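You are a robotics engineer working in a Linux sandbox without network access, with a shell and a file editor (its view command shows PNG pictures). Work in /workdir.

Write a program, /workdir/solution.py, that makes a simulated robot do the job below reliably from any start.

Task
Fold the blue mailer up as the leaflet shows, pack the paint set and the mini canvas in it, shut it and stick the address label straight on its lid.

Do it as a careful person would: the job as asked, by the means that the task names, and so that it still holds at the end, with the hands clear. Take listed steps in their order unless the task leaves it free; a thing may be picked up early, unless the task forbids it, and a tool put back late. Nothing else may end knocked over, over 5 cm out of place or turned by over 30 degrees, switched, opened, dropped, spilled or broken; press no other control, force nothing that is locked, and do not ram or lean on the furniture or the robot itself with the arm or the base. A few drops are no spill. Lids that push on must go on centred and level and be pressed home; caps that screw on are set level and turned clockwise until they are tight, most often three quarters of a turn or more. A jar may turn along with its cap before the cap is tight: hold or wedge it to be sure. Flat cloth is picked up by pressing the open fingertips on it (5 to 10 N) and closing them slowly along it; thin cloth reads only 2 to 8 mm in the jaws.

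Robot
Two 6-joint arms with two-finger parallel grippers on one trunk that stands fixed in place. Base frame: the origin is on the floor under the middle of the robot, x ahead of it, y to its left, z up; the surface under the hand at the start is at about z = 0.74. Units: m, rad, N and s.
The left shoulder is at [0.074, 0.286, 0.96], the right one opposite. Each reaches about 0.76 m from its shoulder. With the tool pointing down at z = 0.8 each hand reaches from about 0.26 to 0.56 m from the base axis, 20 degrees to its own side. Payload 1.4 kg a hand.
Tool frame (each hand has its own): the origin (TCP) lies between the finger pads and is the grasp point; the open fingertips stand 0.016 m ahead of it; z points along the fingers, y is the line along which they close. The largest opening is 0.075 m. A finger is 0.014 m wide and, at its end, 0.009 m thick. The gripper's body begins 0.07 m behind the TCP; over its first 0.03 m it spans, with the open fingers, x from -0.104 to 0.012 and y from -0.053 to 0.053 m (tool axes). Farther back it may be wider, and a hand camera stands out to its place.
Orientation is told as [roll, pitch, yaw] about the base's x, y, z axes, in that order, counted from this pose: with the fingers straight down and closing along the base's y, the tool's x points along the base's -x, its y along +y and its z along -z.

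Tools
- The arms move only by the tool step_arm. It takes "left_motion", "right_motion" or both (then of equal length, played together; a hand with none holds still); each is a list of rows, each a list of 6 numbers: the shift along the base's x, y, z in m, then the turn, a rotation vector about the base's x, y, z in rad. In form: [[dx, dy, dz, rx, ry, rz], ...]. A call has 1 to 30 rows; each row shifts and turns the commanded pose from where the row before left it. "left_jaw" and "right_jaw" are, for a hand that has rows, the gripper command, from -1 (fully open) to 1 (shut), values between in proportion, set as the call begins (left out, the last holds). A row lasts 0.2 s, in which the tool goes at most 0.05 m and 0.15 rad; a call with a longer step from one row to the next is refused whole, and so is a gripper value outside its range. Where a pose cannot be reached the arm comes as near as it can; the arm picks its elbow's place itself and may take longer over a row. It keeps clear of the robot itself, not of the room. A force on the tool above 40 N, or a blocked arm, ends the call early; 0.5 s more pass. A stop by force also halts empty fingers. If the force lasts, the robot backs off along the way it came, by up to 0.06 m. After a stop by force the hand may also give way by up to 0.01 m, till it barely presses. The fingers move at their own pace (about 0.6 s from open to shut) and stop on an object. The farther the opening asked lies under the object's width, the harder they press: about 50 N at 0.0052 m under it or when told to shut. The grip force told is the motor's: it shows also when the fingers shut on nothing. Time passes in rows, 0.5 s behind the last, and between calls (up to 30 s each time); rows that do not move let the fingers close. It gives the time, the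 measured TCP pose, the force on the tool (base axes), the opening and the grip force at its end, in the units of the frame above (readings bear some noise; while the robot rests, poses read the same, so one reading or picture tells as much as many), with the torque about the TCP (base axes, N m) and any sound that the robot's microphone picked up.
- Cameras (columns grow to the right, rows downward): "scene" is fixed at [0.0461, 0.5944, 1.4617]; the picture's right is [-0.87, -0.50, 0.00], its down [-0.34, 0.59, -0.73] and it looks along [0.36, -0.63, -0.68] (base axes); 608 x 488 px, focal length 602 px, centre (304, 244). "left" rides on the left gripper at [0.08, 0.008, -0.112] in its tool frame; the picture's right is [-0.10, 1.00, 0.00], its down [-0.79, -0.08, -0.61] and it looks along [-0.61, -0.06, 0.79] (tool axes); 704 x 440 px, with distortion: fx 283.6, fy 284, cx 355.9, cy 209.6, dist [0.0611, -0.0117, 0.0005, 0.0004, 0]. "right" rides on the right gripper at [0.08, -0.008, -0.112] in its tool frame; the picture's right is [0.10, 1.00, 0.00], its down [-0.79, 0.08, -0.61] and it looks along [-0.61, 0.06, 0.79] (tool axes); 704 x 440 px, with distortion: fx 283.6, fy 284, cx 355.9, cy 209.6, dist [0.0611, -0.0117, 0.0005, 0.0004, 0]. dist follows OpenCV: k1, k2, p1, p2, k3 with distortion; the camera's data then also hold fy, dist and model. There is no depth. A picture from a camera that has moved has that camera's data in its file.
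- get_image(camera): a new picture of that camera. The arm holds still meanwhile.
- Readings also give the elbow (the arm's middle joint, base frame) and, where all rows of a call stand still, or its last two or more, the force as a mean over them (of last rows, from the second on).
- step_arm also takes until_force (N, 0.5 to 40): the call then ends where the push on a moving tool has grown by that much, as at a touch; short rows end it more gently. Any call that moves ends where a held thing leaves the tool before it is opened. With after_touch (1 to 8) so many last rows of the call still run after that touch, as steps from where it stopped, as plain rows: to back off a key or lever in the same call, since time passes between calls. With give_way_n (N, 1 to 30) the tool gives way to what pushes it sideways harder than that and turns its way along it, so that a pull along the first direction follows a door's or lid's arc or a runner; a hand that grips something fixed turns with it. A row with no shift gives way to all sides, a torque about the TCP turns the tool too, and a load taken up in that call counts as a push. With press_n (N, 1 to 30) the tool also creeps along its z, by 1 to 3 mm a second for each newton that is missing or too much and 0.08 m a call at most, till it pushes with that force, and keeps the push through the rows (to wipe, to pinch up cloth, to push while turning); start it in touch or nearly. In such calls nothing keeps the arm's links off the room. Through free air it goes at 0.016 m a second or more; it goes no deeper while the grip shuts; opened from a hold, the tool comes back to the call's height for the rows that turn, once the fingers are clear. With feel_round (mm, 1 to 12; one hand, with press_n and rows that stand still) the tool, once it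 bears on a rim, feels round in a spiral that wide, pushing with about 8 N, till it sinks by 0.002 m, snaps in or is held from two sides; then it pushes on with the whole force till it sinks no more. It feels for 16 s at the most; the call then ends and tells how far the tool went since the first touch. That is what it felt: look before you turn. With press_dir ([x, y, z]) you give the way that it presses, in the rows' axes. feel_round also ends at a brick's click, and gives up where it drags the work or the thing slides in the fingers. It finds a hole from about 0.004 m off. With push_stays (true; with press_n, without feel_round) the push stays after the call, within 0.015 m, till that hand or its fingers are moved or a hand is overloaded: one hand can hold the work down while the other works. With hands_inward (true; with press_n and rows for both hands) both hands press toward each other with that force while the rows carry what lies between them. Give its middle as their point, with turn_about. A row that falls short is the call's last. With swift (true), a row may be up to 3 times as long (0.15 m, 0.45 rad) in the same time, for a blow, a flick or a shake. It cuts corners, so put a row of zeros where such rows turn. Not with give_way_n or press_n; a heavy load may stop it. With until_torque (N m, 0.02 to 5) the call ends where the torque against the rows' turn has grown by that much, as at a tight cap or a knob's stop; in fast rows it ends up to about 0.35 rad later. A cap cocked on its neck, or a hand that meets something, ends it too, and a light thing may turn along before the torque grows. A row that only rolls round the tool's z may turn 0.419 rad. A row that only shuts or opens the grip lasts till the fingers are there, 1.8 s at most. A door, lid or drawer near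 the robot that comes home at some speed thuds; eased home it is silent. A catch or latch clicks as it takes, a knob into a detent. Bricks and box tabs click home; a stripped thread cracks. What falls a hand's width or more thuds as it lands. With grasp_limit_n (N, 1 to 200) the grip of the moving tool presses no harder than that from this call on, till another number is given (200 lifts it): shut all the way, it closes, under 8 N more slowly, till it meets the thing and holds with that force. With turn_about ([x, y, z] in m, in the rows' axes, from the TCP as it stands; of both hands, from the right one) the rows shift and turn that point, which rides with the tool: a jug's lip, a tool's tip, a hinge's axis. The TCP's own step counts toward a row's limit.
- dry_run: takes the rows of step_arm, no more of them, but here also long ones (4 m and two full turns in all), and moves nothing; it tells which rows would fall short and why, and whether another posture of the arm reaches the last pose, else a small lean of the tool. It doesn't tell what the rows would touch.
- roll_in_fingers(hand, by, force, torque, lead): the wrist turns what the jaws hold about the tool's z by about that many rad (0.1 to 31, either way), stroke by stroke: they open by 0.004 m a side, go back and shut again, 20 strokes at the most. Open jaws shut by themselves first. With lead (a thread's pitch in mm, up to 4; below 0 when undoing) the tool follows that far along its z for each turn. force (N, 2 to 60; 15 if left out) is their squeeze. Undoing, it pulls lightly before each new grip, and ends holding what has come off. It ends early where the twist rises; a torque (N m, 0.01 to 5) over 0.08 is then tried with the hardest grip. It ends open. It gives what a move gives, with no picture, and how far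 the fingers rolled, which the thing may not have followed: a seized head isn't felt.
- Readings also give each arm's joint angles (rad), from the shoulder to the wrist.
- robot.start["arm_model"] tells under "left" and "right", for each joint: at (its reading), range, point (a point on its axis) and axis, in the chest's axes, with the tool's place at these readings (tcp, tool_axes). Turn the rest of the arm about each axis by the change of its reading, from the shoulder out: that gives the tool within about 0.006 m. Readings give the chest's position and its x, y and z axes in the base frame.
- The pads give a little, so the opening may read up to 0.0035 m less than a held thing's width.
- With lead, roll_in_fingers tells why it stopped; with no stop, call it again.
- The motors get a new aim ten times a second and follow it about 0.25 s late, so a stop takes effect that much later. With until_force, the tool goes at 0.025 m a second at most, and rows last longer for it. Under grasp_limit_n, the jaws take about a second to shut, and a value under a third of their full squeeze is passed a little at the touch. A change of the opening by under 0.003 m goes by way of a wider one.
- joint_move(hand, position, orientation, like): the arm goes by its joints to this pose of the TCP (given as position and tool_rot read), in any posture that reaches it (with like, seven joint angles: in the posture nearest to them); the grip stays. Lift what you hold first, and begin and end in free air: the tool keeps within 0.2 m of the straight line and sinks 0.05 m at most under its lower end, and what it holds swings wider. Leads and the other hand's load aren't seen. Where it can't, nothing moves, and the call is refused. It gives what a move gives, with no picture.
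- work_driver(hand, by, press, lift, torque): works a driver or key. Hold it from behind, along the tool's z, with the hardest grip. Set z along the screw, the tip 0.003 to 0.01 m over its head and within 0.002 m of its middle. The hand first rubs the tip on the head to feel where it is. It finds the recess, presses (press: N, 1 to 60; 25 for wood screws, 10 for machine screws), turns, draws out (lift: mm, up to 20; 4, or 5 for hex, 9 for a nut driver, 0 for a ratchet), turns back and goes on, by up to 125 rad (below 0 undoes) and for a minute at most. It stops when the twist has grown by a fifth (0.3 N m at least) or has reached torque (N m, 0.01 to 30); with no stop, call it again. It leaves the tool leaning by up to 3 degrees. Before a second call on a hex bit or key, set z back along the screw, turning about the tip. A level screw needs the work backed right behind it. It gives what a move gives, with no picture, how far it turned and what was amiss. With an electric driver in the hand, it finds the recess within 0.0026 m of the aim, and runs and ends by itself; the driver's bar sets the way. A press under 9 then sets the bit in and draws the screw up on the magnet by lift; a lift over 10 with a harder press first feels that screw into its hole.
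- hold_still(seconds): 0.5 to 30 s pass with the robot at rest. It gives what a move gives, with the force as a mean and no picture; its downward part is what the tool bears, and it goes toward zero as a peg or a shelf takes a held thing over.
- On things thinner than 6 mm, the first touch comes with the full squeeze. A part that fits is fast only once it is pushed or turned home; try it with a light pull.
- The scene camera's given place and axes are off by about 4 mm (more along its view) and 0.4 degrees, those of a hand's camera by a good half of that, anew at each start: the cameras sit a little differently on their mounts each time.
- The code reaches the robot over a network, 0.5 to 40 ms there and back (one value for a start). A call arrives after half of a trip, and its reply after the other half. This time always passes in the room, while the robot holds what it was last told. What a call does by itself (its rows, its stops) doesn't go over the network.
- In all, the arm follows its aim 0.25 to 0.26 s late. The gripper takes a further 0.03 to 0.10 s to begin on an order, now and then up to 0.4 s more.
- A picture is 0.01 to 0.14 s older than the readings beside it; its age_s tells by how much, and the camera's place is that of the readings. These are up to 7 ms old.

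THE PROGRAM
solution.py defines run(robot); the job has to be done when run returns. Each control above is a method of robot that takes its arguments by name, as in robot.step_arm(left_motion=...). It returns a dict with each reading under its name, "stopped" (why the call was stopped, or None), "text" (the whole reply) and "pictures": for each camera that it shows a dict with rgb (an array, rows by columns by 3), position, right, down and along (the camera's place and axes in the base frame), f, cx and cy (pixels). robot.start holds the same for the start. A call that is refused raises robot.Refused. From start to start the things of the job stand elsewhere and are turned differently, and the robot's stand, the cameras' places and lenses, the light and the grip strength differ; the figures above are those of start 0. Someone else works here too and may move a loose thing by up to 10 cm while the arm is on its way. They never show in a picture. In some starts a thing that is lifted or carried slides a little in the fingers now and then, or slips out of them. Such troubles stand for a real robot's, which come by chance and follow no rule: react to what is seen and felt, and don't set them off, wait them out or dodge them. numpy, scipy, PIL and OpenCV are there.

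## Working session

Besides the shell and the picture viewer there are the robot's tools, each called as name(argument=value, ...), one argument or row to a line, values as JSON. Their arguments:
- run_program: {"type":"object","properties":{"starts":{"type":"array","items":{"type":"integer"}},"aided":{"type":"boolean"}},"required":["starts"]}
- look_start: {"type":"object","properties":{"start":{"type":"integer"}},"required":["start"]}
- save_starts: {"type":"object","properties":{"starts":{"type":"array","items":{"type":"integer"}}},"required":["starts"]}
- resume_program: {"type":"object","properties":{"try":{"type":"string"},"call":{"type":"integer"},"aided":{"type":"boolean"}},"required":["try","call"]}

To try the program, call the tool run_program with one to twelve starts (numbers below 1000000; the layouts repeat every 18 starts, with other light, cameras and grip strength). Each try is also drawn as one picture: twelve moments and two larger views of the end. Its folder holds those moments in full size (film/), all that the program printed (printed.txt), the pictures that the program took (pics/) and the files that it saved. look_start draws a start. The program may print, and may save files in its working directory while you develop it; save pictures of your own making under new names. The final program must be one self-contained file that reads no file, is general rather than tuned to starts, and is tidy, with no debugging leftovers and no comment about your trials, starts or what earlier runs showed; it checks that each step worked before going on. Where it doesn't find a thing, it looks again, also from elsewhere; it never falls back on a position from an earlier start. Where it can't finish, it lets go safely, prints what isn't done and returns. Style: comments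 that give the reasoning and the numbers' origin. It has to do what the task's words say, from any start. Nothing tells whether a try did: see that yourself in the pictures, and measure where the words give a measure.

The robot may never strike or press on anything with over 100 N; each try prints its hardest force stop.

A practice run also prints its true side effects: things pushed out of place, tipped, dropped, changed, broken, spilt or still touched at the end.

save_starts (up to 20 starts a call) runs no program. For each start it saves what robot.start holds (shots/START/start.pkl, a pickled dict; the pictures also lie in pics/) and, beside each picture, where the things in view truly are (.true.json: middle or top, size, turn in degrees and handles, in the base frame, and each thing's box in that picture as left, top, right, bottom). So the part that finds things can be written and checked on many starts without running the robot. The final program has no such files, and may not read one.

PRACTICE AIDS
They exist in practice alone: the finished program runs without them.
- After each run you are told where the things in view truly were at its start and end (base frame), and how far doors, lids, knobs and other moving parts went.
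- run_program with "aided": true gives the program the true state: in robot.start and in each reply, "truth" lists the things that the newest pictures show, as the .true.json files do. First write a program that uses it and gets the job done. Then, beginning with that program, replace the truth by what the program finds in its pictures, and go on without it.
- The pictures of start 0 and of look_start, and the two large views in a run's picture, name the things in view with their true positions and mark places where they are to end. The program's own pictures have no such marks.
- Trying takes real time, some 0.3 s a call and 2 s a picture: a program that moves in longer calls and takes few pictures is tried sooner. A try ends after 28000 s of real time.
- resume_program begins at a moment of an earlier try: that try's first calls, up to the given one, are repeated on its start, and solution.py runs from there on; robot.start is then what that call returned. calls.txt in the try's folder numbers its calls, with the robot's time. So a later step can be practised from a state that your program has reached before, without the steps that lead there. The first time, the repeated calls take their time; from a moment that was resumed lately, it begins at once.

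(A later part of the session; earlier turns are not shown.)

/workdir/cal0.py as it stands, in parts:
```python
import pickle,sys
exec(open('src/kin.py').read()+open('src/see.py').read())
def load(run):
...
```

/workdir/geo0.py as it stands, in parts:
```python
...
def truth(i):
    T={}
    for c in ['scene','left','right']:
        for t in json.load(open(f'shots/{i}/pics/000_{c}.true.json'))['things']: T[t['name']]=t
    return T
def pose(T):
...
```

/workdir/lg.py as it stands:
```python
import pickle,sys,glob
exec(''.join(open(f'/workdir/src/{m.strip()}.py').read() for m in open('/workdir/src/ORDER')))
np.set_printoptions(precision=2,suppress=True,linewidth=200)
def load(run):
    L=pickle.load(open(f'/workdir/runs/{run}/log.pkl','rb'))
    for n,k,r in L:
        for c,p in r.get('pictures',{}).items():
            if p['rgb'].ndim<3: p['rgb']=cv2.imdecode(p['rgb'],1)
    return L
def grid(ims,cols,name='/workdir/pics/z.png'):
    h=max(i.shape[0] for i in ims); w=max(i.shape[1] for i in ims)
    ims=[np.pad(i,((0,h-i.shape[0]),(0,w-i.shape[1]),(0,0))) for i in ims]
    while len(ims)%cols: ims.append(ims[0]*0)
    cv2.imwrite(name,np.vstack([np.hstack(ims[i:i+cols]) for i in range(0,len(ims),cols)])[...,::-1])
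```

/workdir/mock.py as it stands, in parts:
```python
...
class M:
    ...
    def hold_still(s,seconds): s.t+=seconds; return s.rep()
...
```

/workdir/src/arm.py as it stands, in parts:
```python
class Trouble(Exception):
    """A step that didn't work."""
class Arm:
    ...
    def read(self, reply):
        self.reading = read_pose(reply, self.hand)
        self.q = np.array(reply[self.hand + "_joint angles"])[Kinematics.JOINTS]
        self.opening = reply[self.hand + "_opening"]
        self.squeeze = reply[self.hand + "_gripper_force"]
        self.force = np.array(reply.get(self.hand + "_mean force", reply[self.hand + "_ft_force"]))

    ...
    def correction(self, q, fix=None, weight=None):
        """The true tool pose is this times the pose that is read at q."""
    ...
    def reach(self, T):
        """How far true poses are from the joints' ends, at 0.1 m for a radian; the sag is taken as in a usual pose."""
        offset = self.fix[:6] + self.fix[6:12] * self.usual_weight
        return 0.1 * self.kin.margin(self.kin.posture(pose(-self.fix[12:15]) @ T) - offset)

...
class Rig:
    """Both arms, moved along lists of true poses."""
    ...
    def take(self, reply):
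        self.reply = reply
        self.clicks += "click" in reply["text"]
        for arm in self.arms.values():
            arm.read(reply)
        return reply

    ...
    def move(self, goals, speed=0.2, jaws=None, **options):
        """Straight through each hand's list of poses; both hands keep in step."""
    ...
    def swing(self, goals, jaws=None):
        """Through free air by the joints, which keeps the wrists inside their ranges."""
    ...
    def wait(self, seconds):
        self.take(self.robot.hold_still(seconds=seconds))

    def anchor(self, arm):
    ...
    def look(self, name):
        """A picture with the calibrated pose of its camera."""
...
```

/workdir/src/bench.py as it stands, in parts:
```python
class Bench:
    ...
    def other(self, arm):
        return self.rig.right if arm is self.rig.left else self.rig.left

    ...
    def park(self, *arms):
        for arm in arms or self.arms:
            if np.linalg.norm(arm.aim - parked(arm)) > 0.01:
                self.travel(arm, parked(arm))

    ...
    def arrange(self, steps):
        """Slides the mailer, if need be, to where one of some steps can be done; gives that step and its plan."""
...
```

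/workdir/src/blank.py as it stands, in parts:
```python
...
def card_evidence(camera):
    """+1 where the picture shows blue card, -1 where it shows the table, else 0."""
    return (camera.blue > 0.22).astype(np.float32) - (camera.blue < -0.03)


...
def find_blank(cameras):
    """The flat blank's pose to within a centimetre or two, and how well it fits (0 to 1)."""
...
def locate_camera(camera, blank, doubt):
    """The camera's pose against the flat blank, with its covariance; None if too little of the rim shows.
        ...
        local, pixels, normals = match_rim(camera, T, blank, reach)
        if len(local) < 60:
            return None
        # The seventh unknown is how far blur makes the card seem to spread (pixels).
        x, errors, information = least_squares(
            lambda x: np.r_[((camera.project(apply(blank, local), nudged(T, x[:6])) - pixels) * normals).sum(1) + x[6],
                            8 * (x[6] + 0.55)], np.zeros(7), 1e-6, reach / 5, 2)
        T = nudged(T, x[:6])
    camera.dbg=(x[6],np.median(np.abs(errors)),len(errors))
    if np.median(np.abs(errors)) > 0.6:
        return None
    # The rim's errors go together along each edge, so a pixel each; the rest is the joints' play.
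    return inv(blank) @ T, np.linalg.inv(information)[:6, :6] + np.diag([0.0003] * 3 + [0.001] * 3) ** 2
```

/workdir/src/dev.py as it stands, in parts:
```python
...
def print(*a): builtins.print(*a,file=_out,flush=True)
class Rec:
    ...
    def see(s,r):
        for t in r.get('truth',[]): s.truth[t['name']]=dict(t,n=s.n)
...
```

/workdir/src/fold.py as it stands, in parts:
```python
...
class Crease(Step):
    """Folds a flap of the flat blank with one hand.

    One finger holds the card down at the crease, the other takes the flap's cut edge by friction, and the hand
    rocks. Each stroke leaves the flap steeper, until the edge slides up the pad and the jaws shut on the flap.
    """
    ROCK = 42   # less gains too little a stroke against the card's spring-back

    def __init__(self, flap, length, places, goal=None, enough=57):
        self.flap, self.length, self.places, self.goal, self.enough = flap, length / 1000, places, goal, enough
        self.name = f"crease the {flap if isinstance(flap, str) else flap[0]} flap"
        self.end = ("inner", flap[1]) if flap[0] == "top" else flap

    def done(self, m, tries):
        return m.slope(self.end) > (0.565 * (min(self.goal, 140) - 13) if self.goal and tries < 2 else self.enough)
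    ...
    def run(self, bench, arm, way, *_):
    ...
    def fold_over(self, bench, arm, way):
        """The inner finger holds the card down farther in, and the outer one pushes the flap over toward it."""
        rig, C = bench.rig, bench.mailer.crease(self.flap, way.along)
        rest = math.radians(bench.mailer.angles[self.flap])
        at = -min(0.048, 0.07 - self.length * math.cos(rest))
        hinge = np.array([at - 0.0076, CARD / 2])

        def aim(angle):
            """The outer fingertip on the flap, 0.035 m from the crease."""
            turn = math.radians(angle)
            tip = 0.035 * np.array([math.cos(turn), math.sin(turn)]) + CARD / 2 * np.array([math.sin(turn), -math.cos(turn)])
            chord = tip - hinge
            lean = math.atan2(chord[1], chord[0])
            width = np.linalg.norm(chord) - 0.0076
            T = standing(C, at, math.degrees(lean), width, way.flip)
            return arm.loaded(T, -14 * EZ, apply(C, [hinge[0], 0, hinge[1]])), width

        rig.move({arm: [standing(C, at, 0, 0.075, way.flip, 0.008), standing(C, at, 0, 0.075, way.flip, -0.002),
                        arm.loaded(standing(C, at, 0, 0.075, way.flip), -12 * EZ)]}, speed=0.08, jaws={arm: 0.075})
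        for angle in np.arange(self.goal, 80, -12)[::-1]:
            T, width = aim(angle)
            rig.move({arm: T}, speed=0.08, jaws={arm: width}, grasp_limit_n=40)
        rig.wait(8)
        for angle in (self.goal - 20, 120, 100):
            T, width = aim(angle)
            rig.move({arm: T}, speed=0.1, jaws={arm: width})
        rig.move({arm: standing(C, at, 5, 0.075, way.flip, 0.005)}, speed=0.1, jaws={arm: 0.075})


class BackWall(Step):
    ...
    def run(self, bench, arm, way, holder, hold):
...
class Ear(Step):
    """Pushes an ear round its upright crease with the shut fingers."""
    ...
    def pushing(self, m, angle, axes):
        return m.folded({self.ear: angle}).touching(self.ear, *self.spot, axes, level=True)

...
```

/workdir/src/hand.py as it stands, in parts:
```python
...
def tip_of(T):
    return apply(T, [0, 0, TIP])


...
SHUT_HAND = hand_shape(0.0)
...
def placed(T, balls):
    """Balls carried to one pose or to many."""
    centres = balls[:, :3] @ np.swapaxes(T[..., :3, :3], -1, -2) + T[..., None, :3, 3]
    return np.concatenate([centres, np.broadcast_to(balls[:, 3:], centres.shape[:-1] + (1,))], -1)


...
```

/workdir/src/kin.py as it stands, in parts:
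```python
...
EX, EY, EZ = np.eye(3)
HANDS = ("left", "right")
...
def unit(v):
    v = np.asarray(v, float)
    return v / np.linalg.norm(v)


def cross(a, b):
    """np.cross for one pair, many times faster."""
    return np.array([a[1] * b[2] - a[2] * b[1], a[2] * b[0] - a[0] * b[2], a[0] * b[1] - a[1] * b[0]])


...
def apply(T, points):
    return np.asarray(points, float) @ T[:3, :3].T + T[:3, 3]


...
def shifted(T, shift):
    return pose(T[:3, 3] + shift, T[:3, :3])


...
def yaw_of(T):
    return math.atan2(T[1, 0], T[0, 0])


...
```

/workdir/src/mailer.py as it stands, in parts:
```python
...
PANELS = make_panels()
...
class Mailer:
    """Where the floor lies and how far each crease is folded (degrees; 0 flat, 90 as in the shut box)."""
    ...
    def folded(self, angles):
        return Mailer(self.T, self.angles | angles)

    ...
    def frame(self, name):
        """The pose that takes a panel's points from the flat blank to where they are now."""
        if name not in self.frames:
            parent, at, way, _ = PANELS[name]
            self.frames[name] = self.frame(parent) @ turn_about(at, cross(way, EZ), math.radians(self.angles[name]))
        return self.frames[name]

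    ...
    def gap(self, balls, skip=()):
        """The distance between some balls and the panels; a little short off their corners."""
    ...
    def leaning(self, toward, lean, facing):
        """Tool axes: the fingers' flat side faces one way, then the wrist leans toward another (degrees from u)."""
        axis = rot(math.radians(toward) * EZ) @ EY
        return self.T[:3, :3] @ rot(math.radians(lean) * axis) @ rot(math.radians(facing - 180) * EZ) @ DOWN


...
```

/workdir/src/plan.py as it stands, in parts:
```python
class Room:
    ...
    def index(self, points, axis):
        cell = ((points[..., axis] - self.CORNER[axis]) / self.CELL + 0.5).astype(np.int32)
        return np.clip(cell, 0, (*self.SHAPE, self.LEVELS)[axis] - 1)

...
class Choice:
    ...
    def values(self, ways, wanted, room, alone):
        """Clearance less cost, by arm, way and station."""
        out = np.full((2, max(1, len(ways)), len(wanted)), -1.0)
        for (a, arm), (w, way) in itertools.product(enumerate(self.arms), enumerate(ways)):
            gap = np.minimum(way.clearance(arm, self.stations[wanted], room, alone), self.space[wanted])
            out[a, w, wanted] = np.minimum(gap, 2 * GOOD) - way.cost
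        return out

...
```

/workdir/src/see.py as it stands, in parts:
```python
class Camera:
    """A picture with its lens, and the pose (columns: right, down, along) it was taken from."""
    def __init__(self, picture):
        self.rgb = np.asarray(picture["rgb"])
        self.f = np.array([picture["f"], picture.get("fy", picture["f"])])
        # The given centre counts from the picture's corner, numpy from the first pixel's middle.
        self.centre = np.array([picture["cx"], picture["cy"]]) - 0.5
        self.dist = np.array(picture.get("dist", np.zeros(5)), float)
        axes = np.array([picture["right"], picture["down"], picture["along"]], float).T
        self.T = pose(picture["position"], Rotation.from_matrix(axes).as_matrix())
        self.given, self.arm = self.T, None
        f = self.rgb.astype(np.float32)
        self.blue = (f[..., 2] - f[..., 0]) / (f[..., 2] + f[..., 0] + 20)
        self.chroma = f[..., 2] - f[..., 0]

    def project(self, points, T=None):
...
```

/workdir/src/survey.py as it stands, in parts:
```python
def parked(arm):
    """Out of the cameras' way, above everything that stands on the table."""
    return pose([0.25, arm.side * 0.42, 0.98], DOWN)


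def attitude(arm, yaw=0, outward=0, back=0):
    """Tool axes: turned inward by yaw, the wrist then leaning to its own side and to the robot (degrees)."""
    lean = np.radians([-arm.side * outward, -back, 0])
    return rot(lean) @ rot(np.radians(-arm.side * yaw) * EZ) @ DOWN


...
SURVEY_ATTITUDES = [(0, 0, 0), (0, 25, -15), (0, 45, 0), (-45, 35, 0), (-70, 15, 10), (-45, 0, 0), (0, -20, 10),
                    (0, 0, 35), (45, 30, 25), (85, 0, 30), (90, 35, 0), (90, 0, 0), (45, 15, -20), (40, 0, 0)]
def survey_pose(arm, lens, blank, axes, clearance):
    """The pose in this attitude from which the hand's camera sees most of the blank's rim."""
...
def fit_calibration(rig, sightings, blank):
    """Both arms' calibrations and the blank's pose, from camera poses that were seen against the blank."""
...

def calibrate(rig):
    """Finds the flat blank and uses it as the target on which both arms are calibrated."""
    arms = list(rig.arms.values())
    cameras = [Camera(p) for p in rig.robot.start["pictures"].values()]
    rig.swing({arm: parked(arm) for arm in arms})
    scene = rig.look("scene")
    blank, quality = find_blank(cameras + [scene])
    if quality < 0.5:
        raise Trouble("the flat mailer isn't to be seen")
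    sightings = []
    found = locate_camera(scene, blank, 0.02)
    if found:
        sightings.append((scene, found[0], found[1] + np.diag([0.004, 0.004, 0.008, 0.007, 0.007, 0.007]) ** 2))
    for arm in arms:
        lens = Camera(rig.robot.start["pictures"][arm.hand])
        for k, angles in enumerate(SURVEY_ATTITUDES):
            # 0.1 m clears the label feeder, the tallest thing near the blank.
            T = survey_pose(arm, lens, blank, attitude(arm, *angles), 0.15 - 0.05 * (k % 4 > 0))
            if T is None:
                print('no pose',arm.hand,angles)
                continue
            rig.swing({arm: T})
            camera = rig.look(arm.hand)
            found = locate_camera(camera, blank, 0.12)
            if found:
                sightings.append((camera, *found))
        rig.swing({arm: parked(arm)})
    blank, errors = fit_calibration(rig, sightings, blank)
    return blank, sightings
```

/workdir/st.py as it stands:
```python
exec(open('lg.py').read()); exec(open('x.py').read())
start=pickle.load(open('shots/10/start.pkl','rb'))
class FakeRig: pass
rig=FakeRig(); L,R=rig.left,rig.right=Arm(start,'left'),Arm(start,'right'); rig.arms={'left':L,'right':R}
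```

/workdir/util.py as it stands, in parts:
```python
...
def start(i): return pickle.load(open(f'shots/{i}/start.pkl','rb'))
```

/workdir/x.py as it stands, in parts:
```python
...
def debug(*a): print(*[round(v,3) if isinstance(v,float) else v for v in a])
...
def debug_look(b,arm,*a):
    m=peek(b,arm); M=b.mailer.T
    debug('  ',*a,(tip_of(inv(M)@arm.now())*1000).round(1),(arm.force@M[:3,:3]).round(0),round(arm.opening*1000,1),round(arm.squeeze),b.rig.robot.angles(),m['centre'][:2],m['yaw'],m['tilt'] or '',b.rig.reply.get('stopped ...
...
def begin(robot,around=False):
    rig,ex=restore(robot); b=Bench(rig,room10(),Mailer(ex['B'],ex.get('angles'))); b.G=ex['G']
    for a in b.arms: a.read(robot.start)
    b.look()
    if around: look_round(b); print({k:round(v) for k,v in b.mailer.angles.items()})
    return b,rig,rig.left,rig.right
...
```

```bash
cd /workdir; ./o
```

```text
## runs/071_start10
 look liw=36 llw=95 lwt=38 rlw=92 [0.328, -0.045] -138.0 
unseen {('back ear', -1), 'floor'}
{'floor': 0, 'front': 75, 'back': 0, 'lid': 0, 'tuck': 0, ('front ear', 1): 0, ('back ear', 1): 1, ('wing', 1): 92, ('outer', 1): 0, ('top', 1): 0, ('inner', 1): 0, ('front ear', -1): 0, ('back ear', -1): 1, ('wing', -1): 95, ('outer', -1): 0, ('top', -1): 38, ('inner', -1): 36}
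-- crease the tuck flap right {'cost': 0.0, 'along': 25, 'flip': -1} None
 look tf=21 [0.33, -0.048] -138.0 
 look tf=34 [0.332, -0.05] -138.0 
 look tf=45 [0.334, -0.052] -138.0 
 look tf=66 [0.334, -0.049] -139.0 
 look fw=75 [0.334, -0.049] -139.0 
station [ 0.34 -0.05] -109 [22.26] 29.0
 look [0.334, -0.05] -110.0 
-- crease the top flap right {'cost': 0.0, 'along': 22, 'flip': -1} None
 look riw=17 [0.334, -0.05] -110.0 
 look riw=31 [0.332, -0.053] -110.0 
 look riw=38 [0.329, -0.057] -111.0 
 look riw=40 rwt=32 [0.332, -0.049] -111.0 
 look [0.332, -0.049] -111.0 
== mark b 427
station [ 0.35 -0.05] -163 [21.14] 32.414
 look [0.347, -0.051] -162.0 
-- fold the back wall right {'cost': 0.002, 'u': 25, 'flip': 1, 'tilt': -20} (('floor', 0, -20), (-36.869, 25.0), 0)
 look bw=79 fw=73 l=-46 tf=20 [0.35, -0.054] -162.0 
== mark c 454
station [ 0.4 -0.04] -117 [21.33 26.6 23.16 22.46] 32.56
 look bw=74 [0.393, -0.04] -117.0 
-- turn a front ear in left {'cost': 0.0, 'slant': (0, 12), 'facing': 330} ((('outer', 1), 118, 0), (50, 14), 45)
 look lfe=24 liw=32 lwt=33 [0.393, -0.046] -118.0 
-- turn a front ear in left {'cost': 0.0, 'slant': (240, 12), 'facing': 300} ((('outer', 1), 118, 0), (0, 0), 0)
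 look lfe=79 [0.393, -0.046] -118.0 
-- turn a back ear in left {'cost': (0.000), 'slant': (300, 12), 'facing': 0} ((('outer', 1), 118, 0), (0, 14), 270)
 look [0.384, -0.04] -114.0 
-- turn a back ear in left {'cost': (0.000), 'slant': (300, 12), 'facing': 0} ((('outer', 1), 118, 0), (0, 14), 270)
 look [0.371, -0.034] -108.0 
-- turn a back ear in left {'cost': (0.003), 'slant': (240, 12), 'facing': 330} ((('outer', 1), 118, 0), (50, 14), 45)
 look lbe=77 [0.369, -0.034] -107.0 
-- turn a back ear in right {'cost': (0.003), 'slant': (300, 12), 'facing': 210} ((('outer', -1), -118, 0), (180, 14), 270)
 look rbe=79 riw=36 rlw=95 [0.364, -0.032] -109.0 
station [ 0.37 -0.03] -94 [24.76] 27.0
 look bw=72 fw=72 l=-49 [0.367, -0.03] -94.0 
-- turn a front ear in right {'cost': (0.000), 'slant': (150, 12), 'facing': 210} ((('outer', -1), -118, 0), (230, 14), 270)
 look rfe=78 [0.368, -0.03] -94.0 
== mark d 550
-- raise a side wall right {'cost': 0.002} ((('outer', -1), -118, 0), (180, 14), 270)
 look riw=31 row=32 rwt=26 [0.368, -0.031] -94.0 
== mark e 562
right (-18, -1, 15)
 245 [ 75.9 -18.3 25.2] [0. 1. 1.] 25.3 1 rbe=89 rfe=89 riw=96 row=90 rwt=61 [0.368, -0.031] -94.0 
== mark f 575
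 up [ 78.8 -17.9 31.5] [ 2. -3. 0.] 19.8 1 low=2 riw=102 rwt=63 [0.368, -0.031] -94.0 2 
 sq 15 [ 83. -17.7 30.6] [-0. 0. 0.] 9.8 12 riw=114 [0.368, -0.031] -94.0 2 
 down 8 [ 84. -19.1 25.1] [-2. 3. 6.] 8.5 35 low=-0 [0.368, -0.031] -94.0 
 down 16 [ 85.6 -19.4 24.1] [-3. 1. 18.] 8.5 35 fw=70 [0.368, -0.031] -94.0 
 down 24 [ 88. -22.5 22.1] [-3. 4. 27.] 8.5 35 [0.368, -0.031] -94.0 
 up [ 81.5 -20.1 29.6] [-1. -0. -2.] 20.3 1 riw=110 rwt=55 [0.368, -0.031] -94.0 
 sq 25 [ 84.2 -19.6 29.8] [-1. 0. -0.] 8.4 21 riw=121 rwt=58 [0.368, -0.031] -94.0 
 down 8 [ 84.9 -20.6 28. ] [-1. 0. 12.] 8.1 41 [0.368, -0.031] -94.0 
 down 16 [ 86.8 -22.9 25.8] [-1. 0. 24.] 8.1 41 [0.368, -0.031] -94.0 
 down 24 [ 88.9 -25.1 22.5] [-4. 3. 28.] 8.2 42 rwt=60 [0.368, -0.031] -94.0 
 look rbe=79 rfe=78 riw=72 row=56 rwt=36 [0.367, -0.031] -94.0 
```

```bash
cd /workdir; python3 - <<'E'
s=open('src/fold.py').read()
s=s.replace("        rig.wait(8)\n        for angle in (self.goal - 20","        debug_look(bench, arm, 'over')\n        rig.wait(self.hold)\n        debug_look(bench, arm, 'held')\n        for angle in (self.goal - 20")
s=s.replace("    ROCK = 42 ","    hold = 8\n    ROCK = 42 ")
open('src/fold.py','w').write(s)
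s=open('src/arm.py').read()
s=s.replace("        self.take(self.robot.hold_still(seconds=seconds))\n","        parts = math.ceil(seconds / 30)\n        for _ in range(parts):\n            self.take(self.robot.hold_still(seconds=seconds / parts))\n")
open('src/arm.py','w').write(s)
E
cat > e45.py <<'E'
def main(robot):
    b,rig,L,R=begin(robot)
    c=Crease('front',59.2,(-30,30),153); c.hold=2
    step,(arm,way,_,_)=b.arrange([c]); b.park(b.other(arm)); c.run(b,arm,way)
    for h in (2,10,30,60,120):
        rig.wait(15); debug_look(b,arm,'rest'); print(rig.robot.truth['blue mailer front wall']['now']); b.look(arm)
        c.hold=h; print('hold',h); c.fold_over(b,arm,way); rig.move({arm: shifted(arm.aim, 0.04 * EZ)}, speed=0.15); b.look(arm); print(rig.robot.truth['blue mailer front wall']['now'])
    for k in range(3):
        rig.wait(30); debug_look(b,arm,'rest'); print(rig.robot.truth['blue mailer front wall']['now'])
E
./b e45 036_start10 a
```

```text
resume 036_start10 69
```

resume_program(
  try="036_start10",
  call=69,
  aided=true,
)

```text
start 10: the program ran to its end; ended at 620 s after 158 calls; force stops 0; side effects: none; picture: runs/072_start10/film.png
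truly, at the start (base frame, m): blue mailer middle [0.41, -0.138, 0.742], turned -11.0 degrees; paint set middle [0.496, -0.4, 0.749], turned 36.0 degrees; blue mailer inside top [0.411, -0.134, 0.743], turned -11.0 degrees; mini canvas middle [0.255, -0.41, 0.748], turned 147.0 degrees; address label middle [0.353, 0.245, 0.815], turned -90.0 degrees; blue mailer left back ear middle [0.32, -0.042, 0.742], turned to -0.0 degrees (shut 90.0, open 0.0); blue mailer left front ear middle [0.291, -0.193, 0.742], turned to -0.0 degrees (shut 90.0, open 0.0); blue mailer left lid wing middle [0.343, 0.033, 0.742], turned to -0.0 degrees (shut 90.0, open 0.0); blue mailer left wall top middle [0.262, -0.109, 0.742], turned to -0.0 degrees (shut 90.0, open 0.0); blue mailer left inner wall middle [0.23, -0.103, 0.742], turned to -0.0 degrees (shut 90.0, open 0.0); blue mailer left outer wall middle [0.294, -0.116, 0.742], turned to -0.0 degrees (shut 90.0, open 0.0); blue mailer front wall middle [0.395, -0.215, 0.742], turned to -0.0 degrees (shut 90.0, open 0.0); blue mailer back wall middle [0.425, -0.061, 0.742], turned to -0.0 degrees (shut 90.0, open 0.0); blue mailer lid middle [0.44, 0.014, 0.742], turned to -0.0 degrees (shut 90.0, open 0.0); blue mailer tuck flap middle [0.454, 0.086, 0.742], turned to 0.0 degrees (shut 90.0, open 0.0); blue mailer right front ear middle [0.499, -0.234, 0.742], turned to -0.0 degrees (shut 90.0, open 0.0)
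truly, at the end (base frame, m): blue mailer middle [0.334, -0.127, 0.742], turned -5.0 degrees; paint set middle [0.496, -0.4, 0.749], turned 36.0 degrees; blue mailer inside top [0.335, -0.123, 0.743], turned -5.0 degrees; mini canvas middle [0.255, -0.41, 0.748], turned 147.0 degrees; blue mailer front wall middle [0.33, -0.181, 0.77], turned to 80.8 degrees (shut 90.0, open 0.0); blue mailer left front ear middle [0.224, -0.172, 0.769], turned to -0.9 degrees (shut 90.0, open 0.0); blue mailer left outer wall middle [0.217, -0.117, 0.742], turned to 0.2 degrees (shut 90.0, open 0.0); blue mailer right front ear middle [0.436, -0.19, 0.769], turned to -0.9 degrees (shut 90.0, open 0.0); blue mailer back wall middle [0.341, -0.049, 0.742], turned to 0.0 degrees (shut 90.0, open 0.0); blue mailer left wall top middle [0.184, -0.115, 0.742], turned to -0.0 degrees (shut 90.0, open 0.0); blue mailer left back ear middle [0.235, -0.042, 0.742], turned to 0.2 degrees (shut 90.0, open 0.0); blue mailer right outer wall middle [0.452, -0.137, 0.742], turned to 0.1 degrees (shut 90.0, open 0.0); blue mailer left inner wall middle [0.152, -0.112, 0.742], turned to -0.0 degrees (shut 90.0, open 0.0); blue mailer right back ear middle [0.447, -0.059, 0.742], turned to 0.4 degrees (shut 90.0, open 0.0); blue mailer right wall top middle [0.485, -0.14, 0.742], turned to -0.0 degrees (shut 90.0, open 0.0); blue mailer lid middle [0.347, 0.028, 0.742], turned to -0.0 degrees (shut 90.0, open 0.0)
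truly, parts that move: blue mailer left back ear turns from 90 (shut) to 0 (open) degrees: -0 at the start, -0 to 0.2 on the way, 0.2 at the end; blue mailer left front ear turns from 90 (shut) to 0 (open) degrees: -0 at the start, -3.8 to -0 on the way, -0.9 at the end; blue mailer left lid wing turns from 90 (shut) to 0 (open) degrees: -0 at the start, -0 to -0 on the way, 0 at the end; blue mailer left wall top turns from 90 (shut) to 0 (open) degrees: -0 at the start, -0 to -0 on the way, -0 at the end; blue mailer left inner wall turns from 90 (shut) to 0 (open) degrees: -0 at the start, -0 to -0 on the way, -0 at the end; blue mailer left outer wall turns from 90 (shut) to 0 (open) degrees: -0 at the start, -0 to 1 on the way, 0.2 at the end; blue mailer front wall turns from 90 (shut) to 0 (open) degrees: -0 at the start, -0 to 136.5 on the way, 80.8 at the end; blue mailer back wall turns from 90 (shut) to 0 (open) degrees: -0 at the start, -0 to 1.3 on the way, 0 at the end
```

```bash
cd /workdir; ./o
```

```text
## runs/072_start10
 look [0.345, -0.136] -1.0 
 look fw=20 [0.344, -0.139] 0.0 
 look fw=32 [0.343, -0.142] -1.0 
 look fw=66 [0.343, -0.141] -1.0 
 over [-32.1 -18.8 12.1] [4. 2. 7.] 19.7 4 fw=135 [0.343, -0.141] -1.0 
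 held [-33.2 -17.2 11.7] [ 1. -2. 8.] 18.5 2 fw=132 [0.342, -0.137] -1.0 
 look fw=75 [0.341, -0.134] -2.0 
 rest [-27.1 -48.7 85.2] [-0. -0. -1.] 75.3 0 [0.341, -0.134] -2.0 
75.0
 look [0.341, -0.134] -2.0 
hold 2
 over [-32.5 -18.6 12.4] [3. 1. 9.] 21.8 3 fw=136 lfe=-3 rfe=-3 [0.341, -0.136] -2.0 
 held [-32.6 -18.6 12.5] [3. 1. 9.] 21.8 3 [0.341, -0.136] -2.0 
 look fw=79 lfe=-1 rfe=-1 [0.34, -0.133] -2.0 
79.2
 rest [-29.1 -39.4 52.3] [ 0. -0. -1.] 75.2 0 [0.34, -0.133] -2.0 
79.2
 look [0.34, -0.133] -2.0 
hold 10
 over [-32.6 -18.2 12.3] [ 2. 2. 11.] 22.1 3 fw=136 lfe=-4 rfe=-4 [0.339, -0.134] -3.0 
 held [-32.8 -18. 12.2] [ 3. 2. 10.] 22.0 3 [0.339, -0.134] -3.0 
 look fw=81 lfe=-1 rfe=-1 [0.339, -0.132] -3.0 
80.6
 rest [-26.3 -40.1 50.5] [ 1. 1. -2.] 74.6 0 [0.339, -0.132] -3.0 
80.6
 look [0.339, -0.132] -3.0 
hold 30
 over [-32.1 -19.7 11.9] [ 4. 3. 11.] 21.8 3 fw=136 lfe=-3 rfe=-3 [0.338, -0.134] -3.0 
 held [-32.5 -19.5 11.8] [ 2. 1. 11.] 21.7 2 [0.338, -0.134] -3.0 
 look fw=81 lfe=-1 rfe=-1 [0.337, -0.132] -3.0 
80.8
 rest [-27. -37.6 49.9] [ 1. 0. -2.] 75.0 0 [0.337, -0.132] -3.0 
80.8
 look [0.337, -0.132] -3.0 
hold 60
 over [-32.3 -18.7 11.9] [ 2. 1. 11.] 20.7 3 fw=136 lfe=-4 rfe=-4 [0.337, -0.133] -4.0 
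 held [-33.3 -18.2 11.7] [ 1. -1. 10.] 21.7 1 fw=134 lfe=-1 rfe=-1 [0.336, -0.132] -4.0 
 look fw=81 [0.336, -0.13] -4.0 
80.8
 rest [-26. -40.7 49.6] [ 1. 1. -2.] 75.1 0 [0.336, -0.13] -4.0 
80.8
 look [0.336, -0.13] -4.0 
hold 120
 over [-32.3 -19.5 12.1] [3. 3. 7.] 20.7 4 fw=136 lfe=-3 rfe=-3 [0.335, -0.132] -4.0 
 held [-32.8 -19. 11.8] [ 1. -2. 9.] 22.0 1 fw=134 lfe=-1 rfe=-1 [0.335, -0.131] -4.0 
 look fw=81 [0.334, -0.127] -5.0 
80.8
 rest [-25. -40.9 51.2] [ 0. 0. -1.] 75.1 0 [0.334, -0.127] -5.0 
80.8
 rest [-25.1 -40.9 51.1] [-1. -0. 0.] 75.1 0 [0.334, -0.127] -5.0 
80.8
 rest [-25.2 -41. 51. ] [-0. -0. 0.] 75.1 0 [0.334, -0.127] -5.0 
80.8
```

```bash
cd /workdir; cat tr.py; cat pv.py; python3 tr.py 071 462 505 | cut -c1-200
```

```text
exec(open('lg.py').read())
L=load(sys.argv[1]); a,b=int(sys.argv[2]),int(sys.argv[3])
for n,k,r in L[1:]:
    if a<=r['n']<=b:
        if n=='step_arm':
            h='left' if 'left_motion' in k else 'right'
            print(r['n'],h[0],len(k[h+'_motion']),{a:(round(b,2) if isinstance(b,float) else b) for a,b in k.items() if 'motion' not in a},np.array(r[h+'_position'])*1000,np.round(r[h+'_ft_force']),round(r[h+'_opening']*1000,1),(r['stopped'] or '')[:60])
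        else: print(r['n'],n,k)
exec(open('lg.py').read())
# pv.py run idx... : pictures counted from the end (negative) 
L=load(sys.argv[1]); P=[(r['n'],c,p['rgb']) for n,k,r in L[1:] for c,p in r.get('pictures',{}).items()]
ims=[P[int(i)][2] for i in sys.argv[2:]]; print([P[int(i)][:2] for i in sys.argv[2:]]); grid(ims,2)Traceback (most recent call last):
  File "/workdir/tr.py", line 2, in <module>
    L=load(sys.argv[1]); a,b=int(sys.argv[2]),int(sys.argv[3])
  File "<string>", line 5, in load
FileNotFoundError: [Errno 2] No such file or directory: '/workdir/runs/071/log.pkl'
```

```bash
cd /workdir; cat lg.py; python3 tr.py 071_start10 460 505 | cut -c1-200
```

```text
import pickle,sys,glob
exec(''.join(open(f'/workdir/src/{m.strip()}.py').read() for m in open('/workdir/src/ORDER')))
np.set_printoptions(precision=2,suppress=True,linewidth=200)
def load(run):
    L=pickle.load(open(f'/workdir/runs/{run}/log.pkl','rb'))
    for n,k,r in L:
        for c,p in r.get('pictures',{}).items():
            if p['rgb'].ndim<3: p['rgb']=cv2.imdecode(p['rgb'],1)
    return L
def grid(ims,cols,name='/workdir/pics/z.png'):
    h=max(i.shape[0] for i in ims); w=max(i.shape[1] for i in ims)
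    ims=[np.pad(i,((0,h-i.shape[0]),(0,w-i.shape[1]),(0,0))) for i in ims]
    while len(ims)%cols: ims.append(ims[0]*0)
    cv2.imwrite(name,np.vstack([np.hstack(ims[i:i+cols]) for i in range(0,len(ims),cols)])[...,::-1])
460 r 3 {'right_jaw': 0.2} [324.5 -48.1 792.6] [-0.  0. -0.] 29.7 
461 r 2 {} [313.5 -40.4 840.7] [ 2.  1. -3.] 29.7 
462 get_image {'camera': 'right'}
463 r 8 {'right_jaw': 1.0} [ 351.9 -172.6  854.7] [ 3.  2. -0.] 0.1 
464 r 3 {} [ 342.4 -153.6  769.5] [ 0. -0.  2.] 0.1 
465 r 4 {} [ 338.3 -154.2  756.1] [ 1.  1. 22.] 0.1 
466 l 9 {'left_jaw': 1.0} [327.7  71.2 844.7] [-4.  4. -0.] 0.2 
467 l 6 {} [337.   86.3 766.8] [-0. -0.  2.] 0.2 
468 l 15 {} [399.8  64.4 778.1] [ 3. 15.  4.] 0.2 
469 hold_still {'seconds': 4}
470 l 6 {} [409.4  83.5 773.6] [ 4. -3. -2.] 0.2 
471 l 3 {} [403.   69.2 852.2] [ 1. -0. -3.] 0.2 
472 r 5 {} [ 351.3 -174.4  853. ] [-0.  0. -2.] 0.1 
473 get_image {'camera': 'left'}
474 l 10 {} [250.9 423.2 982.8] [ 2.  1. -1.] 0.2 
475 r 7 {'right_jaw': 1.0} [ 339.1 -154.3  858.3] [-2. -3. -0.] 0.1 
476 r 3 {} [ 338.2 -151.6  771.1] [ 1. -2.  3.] 0.1 
477 r 3 {} [ 335.  -153.2  757.2] [ 3.  2. 23.] 0.1 
478 l 9 {'left_jaw': 1.0} [356.8 116.  849.6] [-4.  2.  1.] 0.2 
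479 l 5 {} [364.7 101.5 771.7] [-3.  2.  2.] 0.2 
480 l 10 {} [398.8  28.7 774.4] [ 4. -2. -0.] 0.2 
481 hold_still {'seconds': 4}
482 l 4 {} [412.3  68.8 774.2] [ 5. -2. -2.] 0.2 
483 l 3 {} [404.8  82.  852.4] [-0.  1. -4.] 0.2 
484 r 5 {} [ 337.8 -154.4  857.1] [ 1.  1. -2.] 0.1 
485 get_image {'camera': 'left'}
486 r 12 {'right_jaw': 1.0} [ 324.4 -177.   853.7] [ 5.  1. -1.] 0.1 
487 r 3 {} [ 333.3 -156.4  768.8] [-3. -1.  3.] 0.1 
488 r 4 {} [ 332.8 -157.2  753.9] [ 2.  1. 22.] 0.1 
489 l 8 {'left_jaw': 1.0} [499.9   1.  845.4] [ 9. -5. -1.] 0.2 
490 l 6 {} [529.2  -8.4 778.2] [ 1. -1.  5.] 0.2 
491 l 12 {} [485.9  13.7 791.8] [ 4. 12. 14.] 0.2 
492 hold_still {'seconds': 4}
493 l 5 {} [489.8  19.9 791.3] [ 3. -5. 10.] 0.2 
494 l 3 {} [460.9  36.7 854.5] [ 1.  0. -2.] 0.2 
495 r 5 {} [ 324.4 -174.8  852.9] [-1.  0. -2.] 0.1 
496 get_image {'camera': 'left'}
497 r 1 {'right_jaw': 1.0} [ 325.3 -172.9  854.3] [ 2. -1.  0.] 0.1 
498 r 3 {} [ 331.7 -153.9  771.8] [-0. -2.  2.] 0.1 
499 r 4 {} [ 332.  -154.3  754.3] [ 2.  0. 18.] 0.1 
500 l 3 {'left_jaw': 1.0} [486.3  16.7 845. ] [ 7. -3.  0.] 0.2 
501 l 6 {} [518.8   6.6 779.8] [-1.  0.  6.] 0.2 
502 l 12 {} [471.2  21.2 791. ] [ 5. 10. 13.] 0.2 
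503 hold_still {'seconds': 4}
504 l 5 {} [475.4  28.1 790.8] [-4. -2.  7.] 0.2 
505 l 3 {} [444.3  45.8 853.6] [ 1.  1. -3.] 0.2 
```

```bash
cd /workdir; cat > t9.py <<'E'
exec(open('st.py').read())
import matplotlib
E
python3 t9.py 2>&1 | tail -1; cat > draw.py <<'E'
def draw(m,hands=(),eye=(0.0,-0.5,0.5),at=(0,0.03,0.03),f=1100,size=(440,500)):
    eye=apply(m.T,eye); at=apply(m.T,at); z=unit(at-eye); x=unit(cross(z,EZ+1e-3*m.T[:3,1])); y=cross(z,x); R=np.c_[x,y,z]
    img=np.full((*size,3),255,np.uint8); items=[]
    pr=lambda P: (((P-eye)@R)[...,:2]/((P-eye)@R)[...,2:]*f+[size[1]/2,size[0]/2])
    for n in PANELS:
        P=apply(m.frame(n),np.pad(PANELS[n][3],((0,0),(0,1)),constant_values=0.0015)); cv2.polylines(img,[(pr(P)*16).astype(np.int32)],True,(0,0,200),1,cv2.LINE_AA,4)
    for B,c in hands:
        for b in B:
            if b[3]<0.01: cv2.circle(img,tuple((pr(b[:3])*16).astype(int).tolist()),int(16*b[3]*f/((b[:3]-eye)@z)),c,1,cv2.LINE_AA,4)
    return img
E
cat > t9.py <<'E'
exec(open('st.py').read()); exec(open('draw.py').read())
m=Mailer(np.eye(4),{'front':73,'back':74,'lid':-46,'tuck':20}|{(k,s):v for s in (1,-1) for k,v in (('wing',95),('top',36),('inner',36))})
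ims=[]
for wall,slant,facing in (('front',(0,12),330),('back',(300,12),0)):
    e=Ear(wall,-1); axes=m.leaning(*slant,facing)
    for a in (-16,10,25,45,62,80,100,120,140):
        T=e.pushing(m,a,axes); B=placed(T,SHUT_HAND); s=m.folded({e.ear:max(a,0)})
        g={n:s.gap(B,[k for k in PANELS if k!=n]).min() for n in PANELS}
        print(wall,a,(tip_of(T)*1000).round(0),[(n,round(v*1000,1)) for n,v in g.items() if v<0.008 and n not in ('floor',('outer',-1))])
    y=-0.06 if wall=='front' else 0.06
    for eye in ((-0.1,y-0.001,0.5),(-0.6,y,0.05)):
        ims.append(draw(m,[(placed(e.pushing(m,a,axes),SHUT_HAND),c) for a,c in ((-16,(200,0,0)),(62,(0,150,0)))],eye,(-0.1,y,0.03)))
grid(ims,2)
E
python3 t9.py | sed 's/np.float64//g'
```

```text
ModuleNotFoundError: No module named 'matplotlib'
front -16 [ -98. -108.    7.] []
front 10 [-119.  -76.   11.] [('front', (7.2)), (('front ear', -1), (-1.5))]
front 25 [-124.  -66.   13.] [(('front ear', -1), (-3.1))]
front 45 [-127.  -53.   16.] [(('front ear', -1), (-3.3)), (('inner', -1), (7.6))]
front 62 [-124.  -40.   17.] [(('front ear', -1), (-1.2))]
front 80 [-114.  -28.   18.] [(('front ear', -1), (0.5))]
front 100 [-95. -22.  19.] [(('front ear', -1), (-0.9))]
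front 120 [-78. -24.  18.] [(('front ear', -1), (-1.7))]
front 140 [-69. -27.  16.] [(('front ear', -1), (-1.0))]
back -16 [-104.   88.    8.] [('back', (6.2)), (('back ear', -1), (-0.5))]
back 10 [-120.   80.   11.] [(('back ear', -1), (-2.8)), (('inner', -1), (7.1))]
back 25 [-126.   70.   13.] [(('back ear', -1), (-2.5)), (('inner', -1), (0.2))]
back 45 [-127.   53.   16.] [(('back ear', -1), (0.7)), (('inner', -1), (-0.9))]
back 62 [-116.   36.   17.] [(('back ear', -1), (-1.0))]
back 80 [-102.   26.   18.] [(('back ear', -1), (-2.5))]
back 100 [-90.  22.  18.] [(('back ear', -1), (-1.1))]
back 120 [-79.  23.  17.] [(('back ear', -1), (-0.7))]
back 140 [-70.  26.  16.] [(('back ear', -1), (-0.3))]
```

View /workdir/pics/z.png

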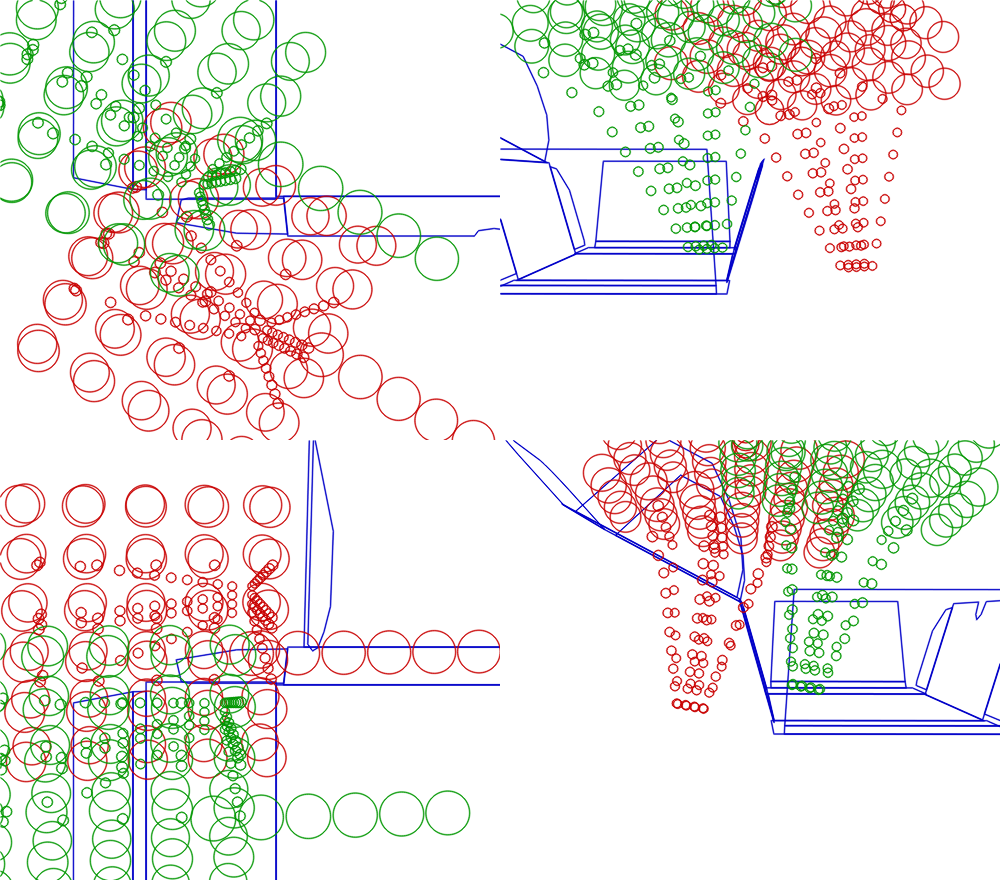

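```bash
cd /workdir; python3 - <<'E'
exec(open('lg.py').read())
ims=[]
for s in (0,2,3,4,5,7,8,9,11,12,14,16):
    st=pickle.load(open(f'shots/{s}/start.pkl','rb'))
    ims.append(cv2.resize(st['pictures']['scene']['rgb'],(456,366),interpolation=cv2.INTER_AREA))
grid(ims,4)
E
```

```text
(no output)
```

View /workdir/pics/z.png

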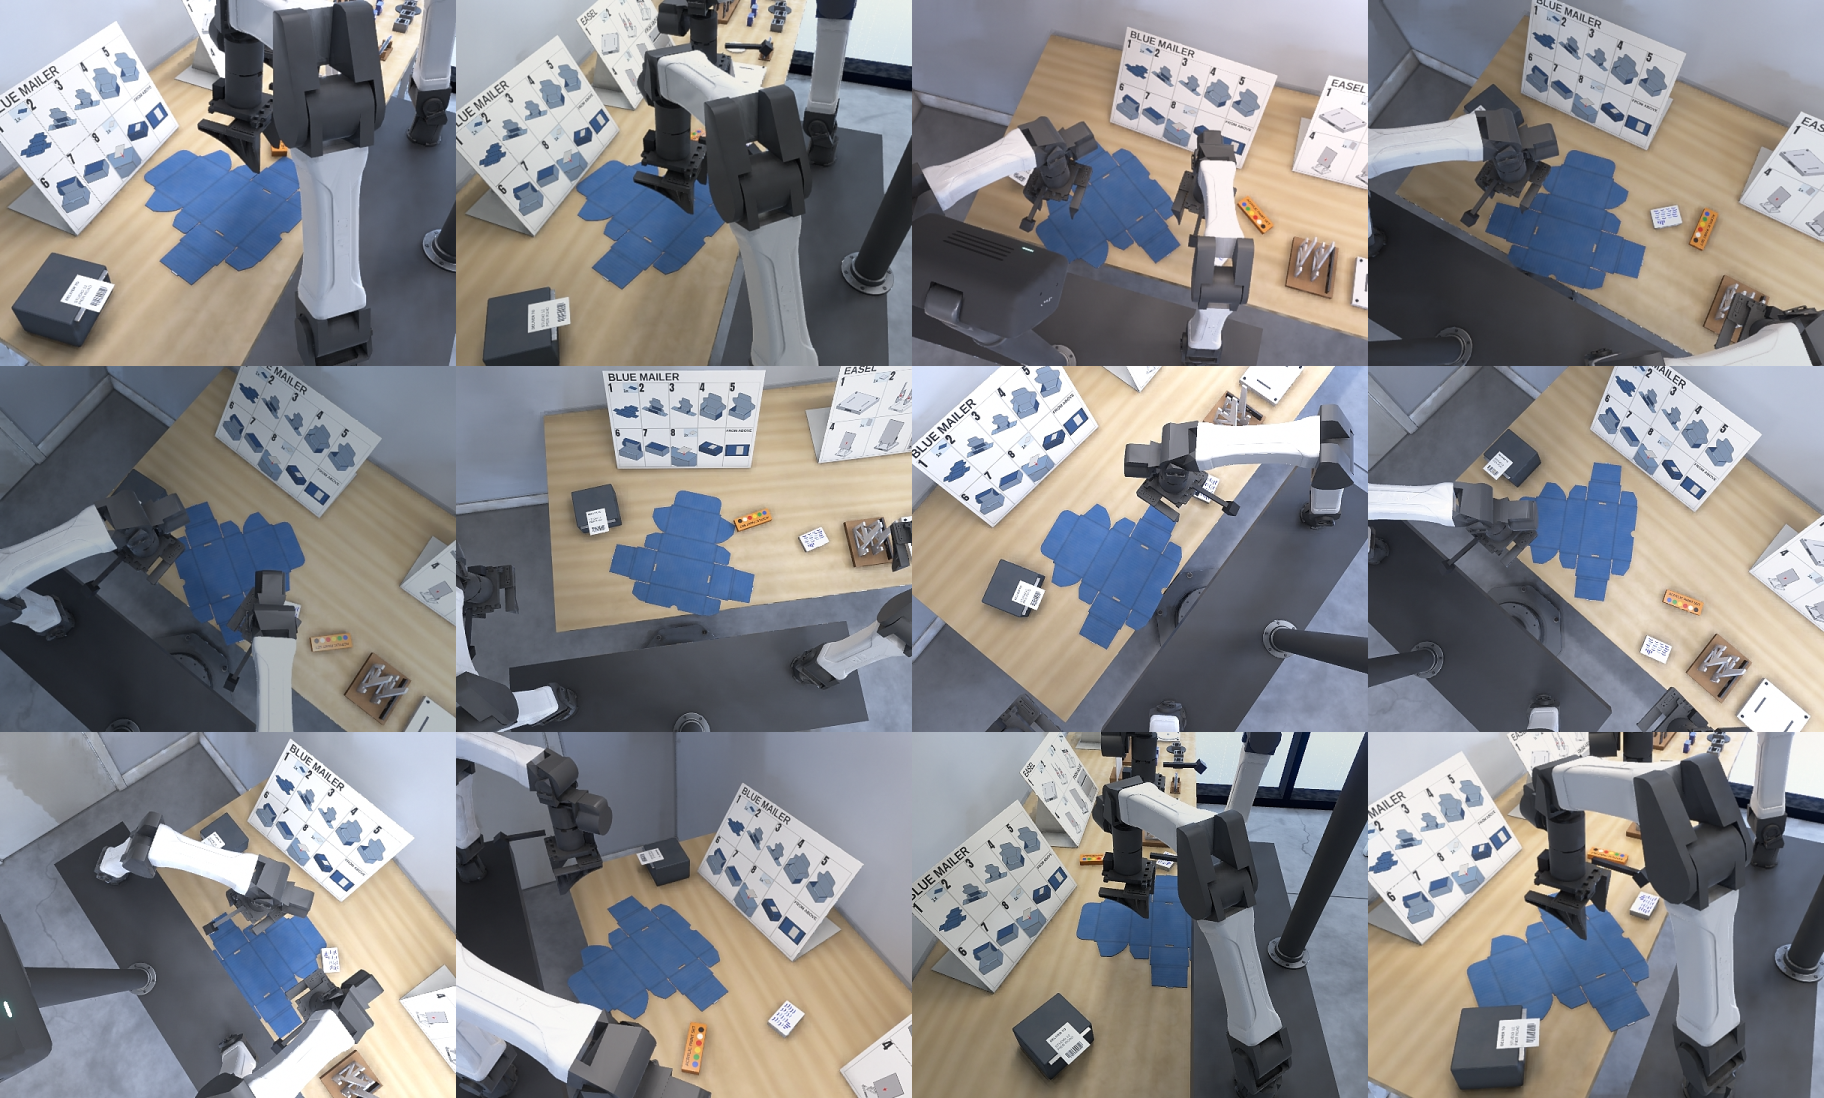

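```bash
cd /workdir; python3 - <<'E'
s=open('src/survey.py').read()
a=s.index('def calibrate(rig):')
s=s[:a]+'''def calibrate(rig):
    """Finds the flat blank and uses it as the target on which both arms are calibrated. Gives it and all the views."""
    arms = list(rig.arms.values())
    start = [Camera(p) for p in rig.robot.start["pictures"].values()]
    rig.swing({arm: parked(arm) for arm in arms})
    views = [rig.look(name) for name in ("scene",) + HANDS]
    blank, quality = find_blank(start + views)
    if quality < 0.5:
        raise Trouble("the flat mailer isn't to be seen")
    for arm in arms:
        lens = Camera(rig.robot.start["pictures"][arm.hand])
        # The first two views are of the things on the arm's own side.
        poses = [pose([0.36, arm.side * 0.33, 0.96], attitude(arm, -40)), pose([0.36, arm.side * 0.2, 0.96], attitude(arm, 40))]
        # 0.1 m clears the label feeder, the tallest thing near the blank.
        poses += [survey_pose(arm, lens, blank, attitude(arm, *angles), 0.15 - 0.05 * (k % 4 > 0))
                  for k, angles in enumerate(SURVEY_ATTITUDES)]
        for T in poses:
            if T is not None:
                rig.swing({arm: T})
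                views.append(rig.look(arm.hand))
        rig.swing({arm: parked(arm)})
    sightings = []
    for camera in views:
        found = locate_camera(camera, blank, 0.12 if camera.arm else 0.02)
        if found:
            # How far the scene camera's given pose may be off.
            given = np.diag([0.004, 0.004, 0.008, 0.007, 0.007, 0.007]) ** 2 * (camera.arm is None)
            sightings.append((camera, found[0], found[1] + given))
    blank, errors = fit_calibration(rig, sightings, blank)
    for camera in views[1:]:
        camera.T = camera.arm.correction(camera.q) @ camera.reading @ camera.arm.lens()
    for camera, seen, _ in sightings:
        camera.T = blank @ seen
    debug('calibration', len(sightings), len(views), np.sqrt((errors ** 2).mean(0)))
    return blank, views
'''
open('src/survey.py','w').write(s)
s=open('src/see.py').read()
s=s.replace('''        f = self.rgb.astype(np.float32)
        self.blue = (f[..., 2] - f[..., 0]) / (f[..., 2] + f[..., 0] + 20)
        self.chroma = f[..., 2] - f[..., 0]
''','''
    @property
    def chroma(self):
        return self.rgb[..., 2].astype(np.float32) - self.rgb[..., 0]

    @property
    def blue(self):
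        return self.chroma / (self.rgb[..., 2].astype(np.float32) + self.rgb[..., 0] + 20)
''')
open('src/see.py','w').write(s)
s=open('src/blank.py').read()
s=s.replace("    camera.dbg=(x[6],np.median(np.abs(errors)),len(errors))\n","")
s=s.replace("    return (camera.blue > 0.22).astype(np.float32) - (camera.blue < -0.03)","    blue = camera.blue\n    return (blue > 0.22).astype(np.float32) - (blue < -0.03)")
open('src/blank.py','w').write(s)
E
cat > e46.py <<'E'
def main(robot):
    t=time.process_time(); rig=Rig(robot); blank,views=calibrate(rig)
    m=robot.truth['blue mailer']; print(blank[:2,3],np.degrees(yaw_of(blank)),m['centre'],m['yaw'],time.process_time()-t)
    for a in rig.arms.values(): print(a.hand,(a.fix-a.USUAL)/a.SPREAD)
    pickle.dump((blank,[(c.T,c.arm and c.arm.hand) for c in views],{h:a.fix for h,a in rig.arms.items()},robot.truth),open('survey.pkl','wb'))
    import resource; print('rss',resource.getrusage(0).ru_maxrss//1024)
E
./b e46; python3 - <<'E'
exec(open('st.py').read())
for a in (L,R): print([a.reach(T) for T in [pose([0.36, a.side * 0.33, 0.96], attitude(a, -40)), pose([0.36, a.side * 0.2, 0.96], attitude(a, 40))]])
E
df -h . | tail -1
```

```text
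[np.float64(0.026620047140074956), np.float64(0.024406371740520117)]
[np.float64(0.02666669723178914), np.float64(0.02445302183223428)]
/dev/vda        252G  2.4G   79G   3% /
```

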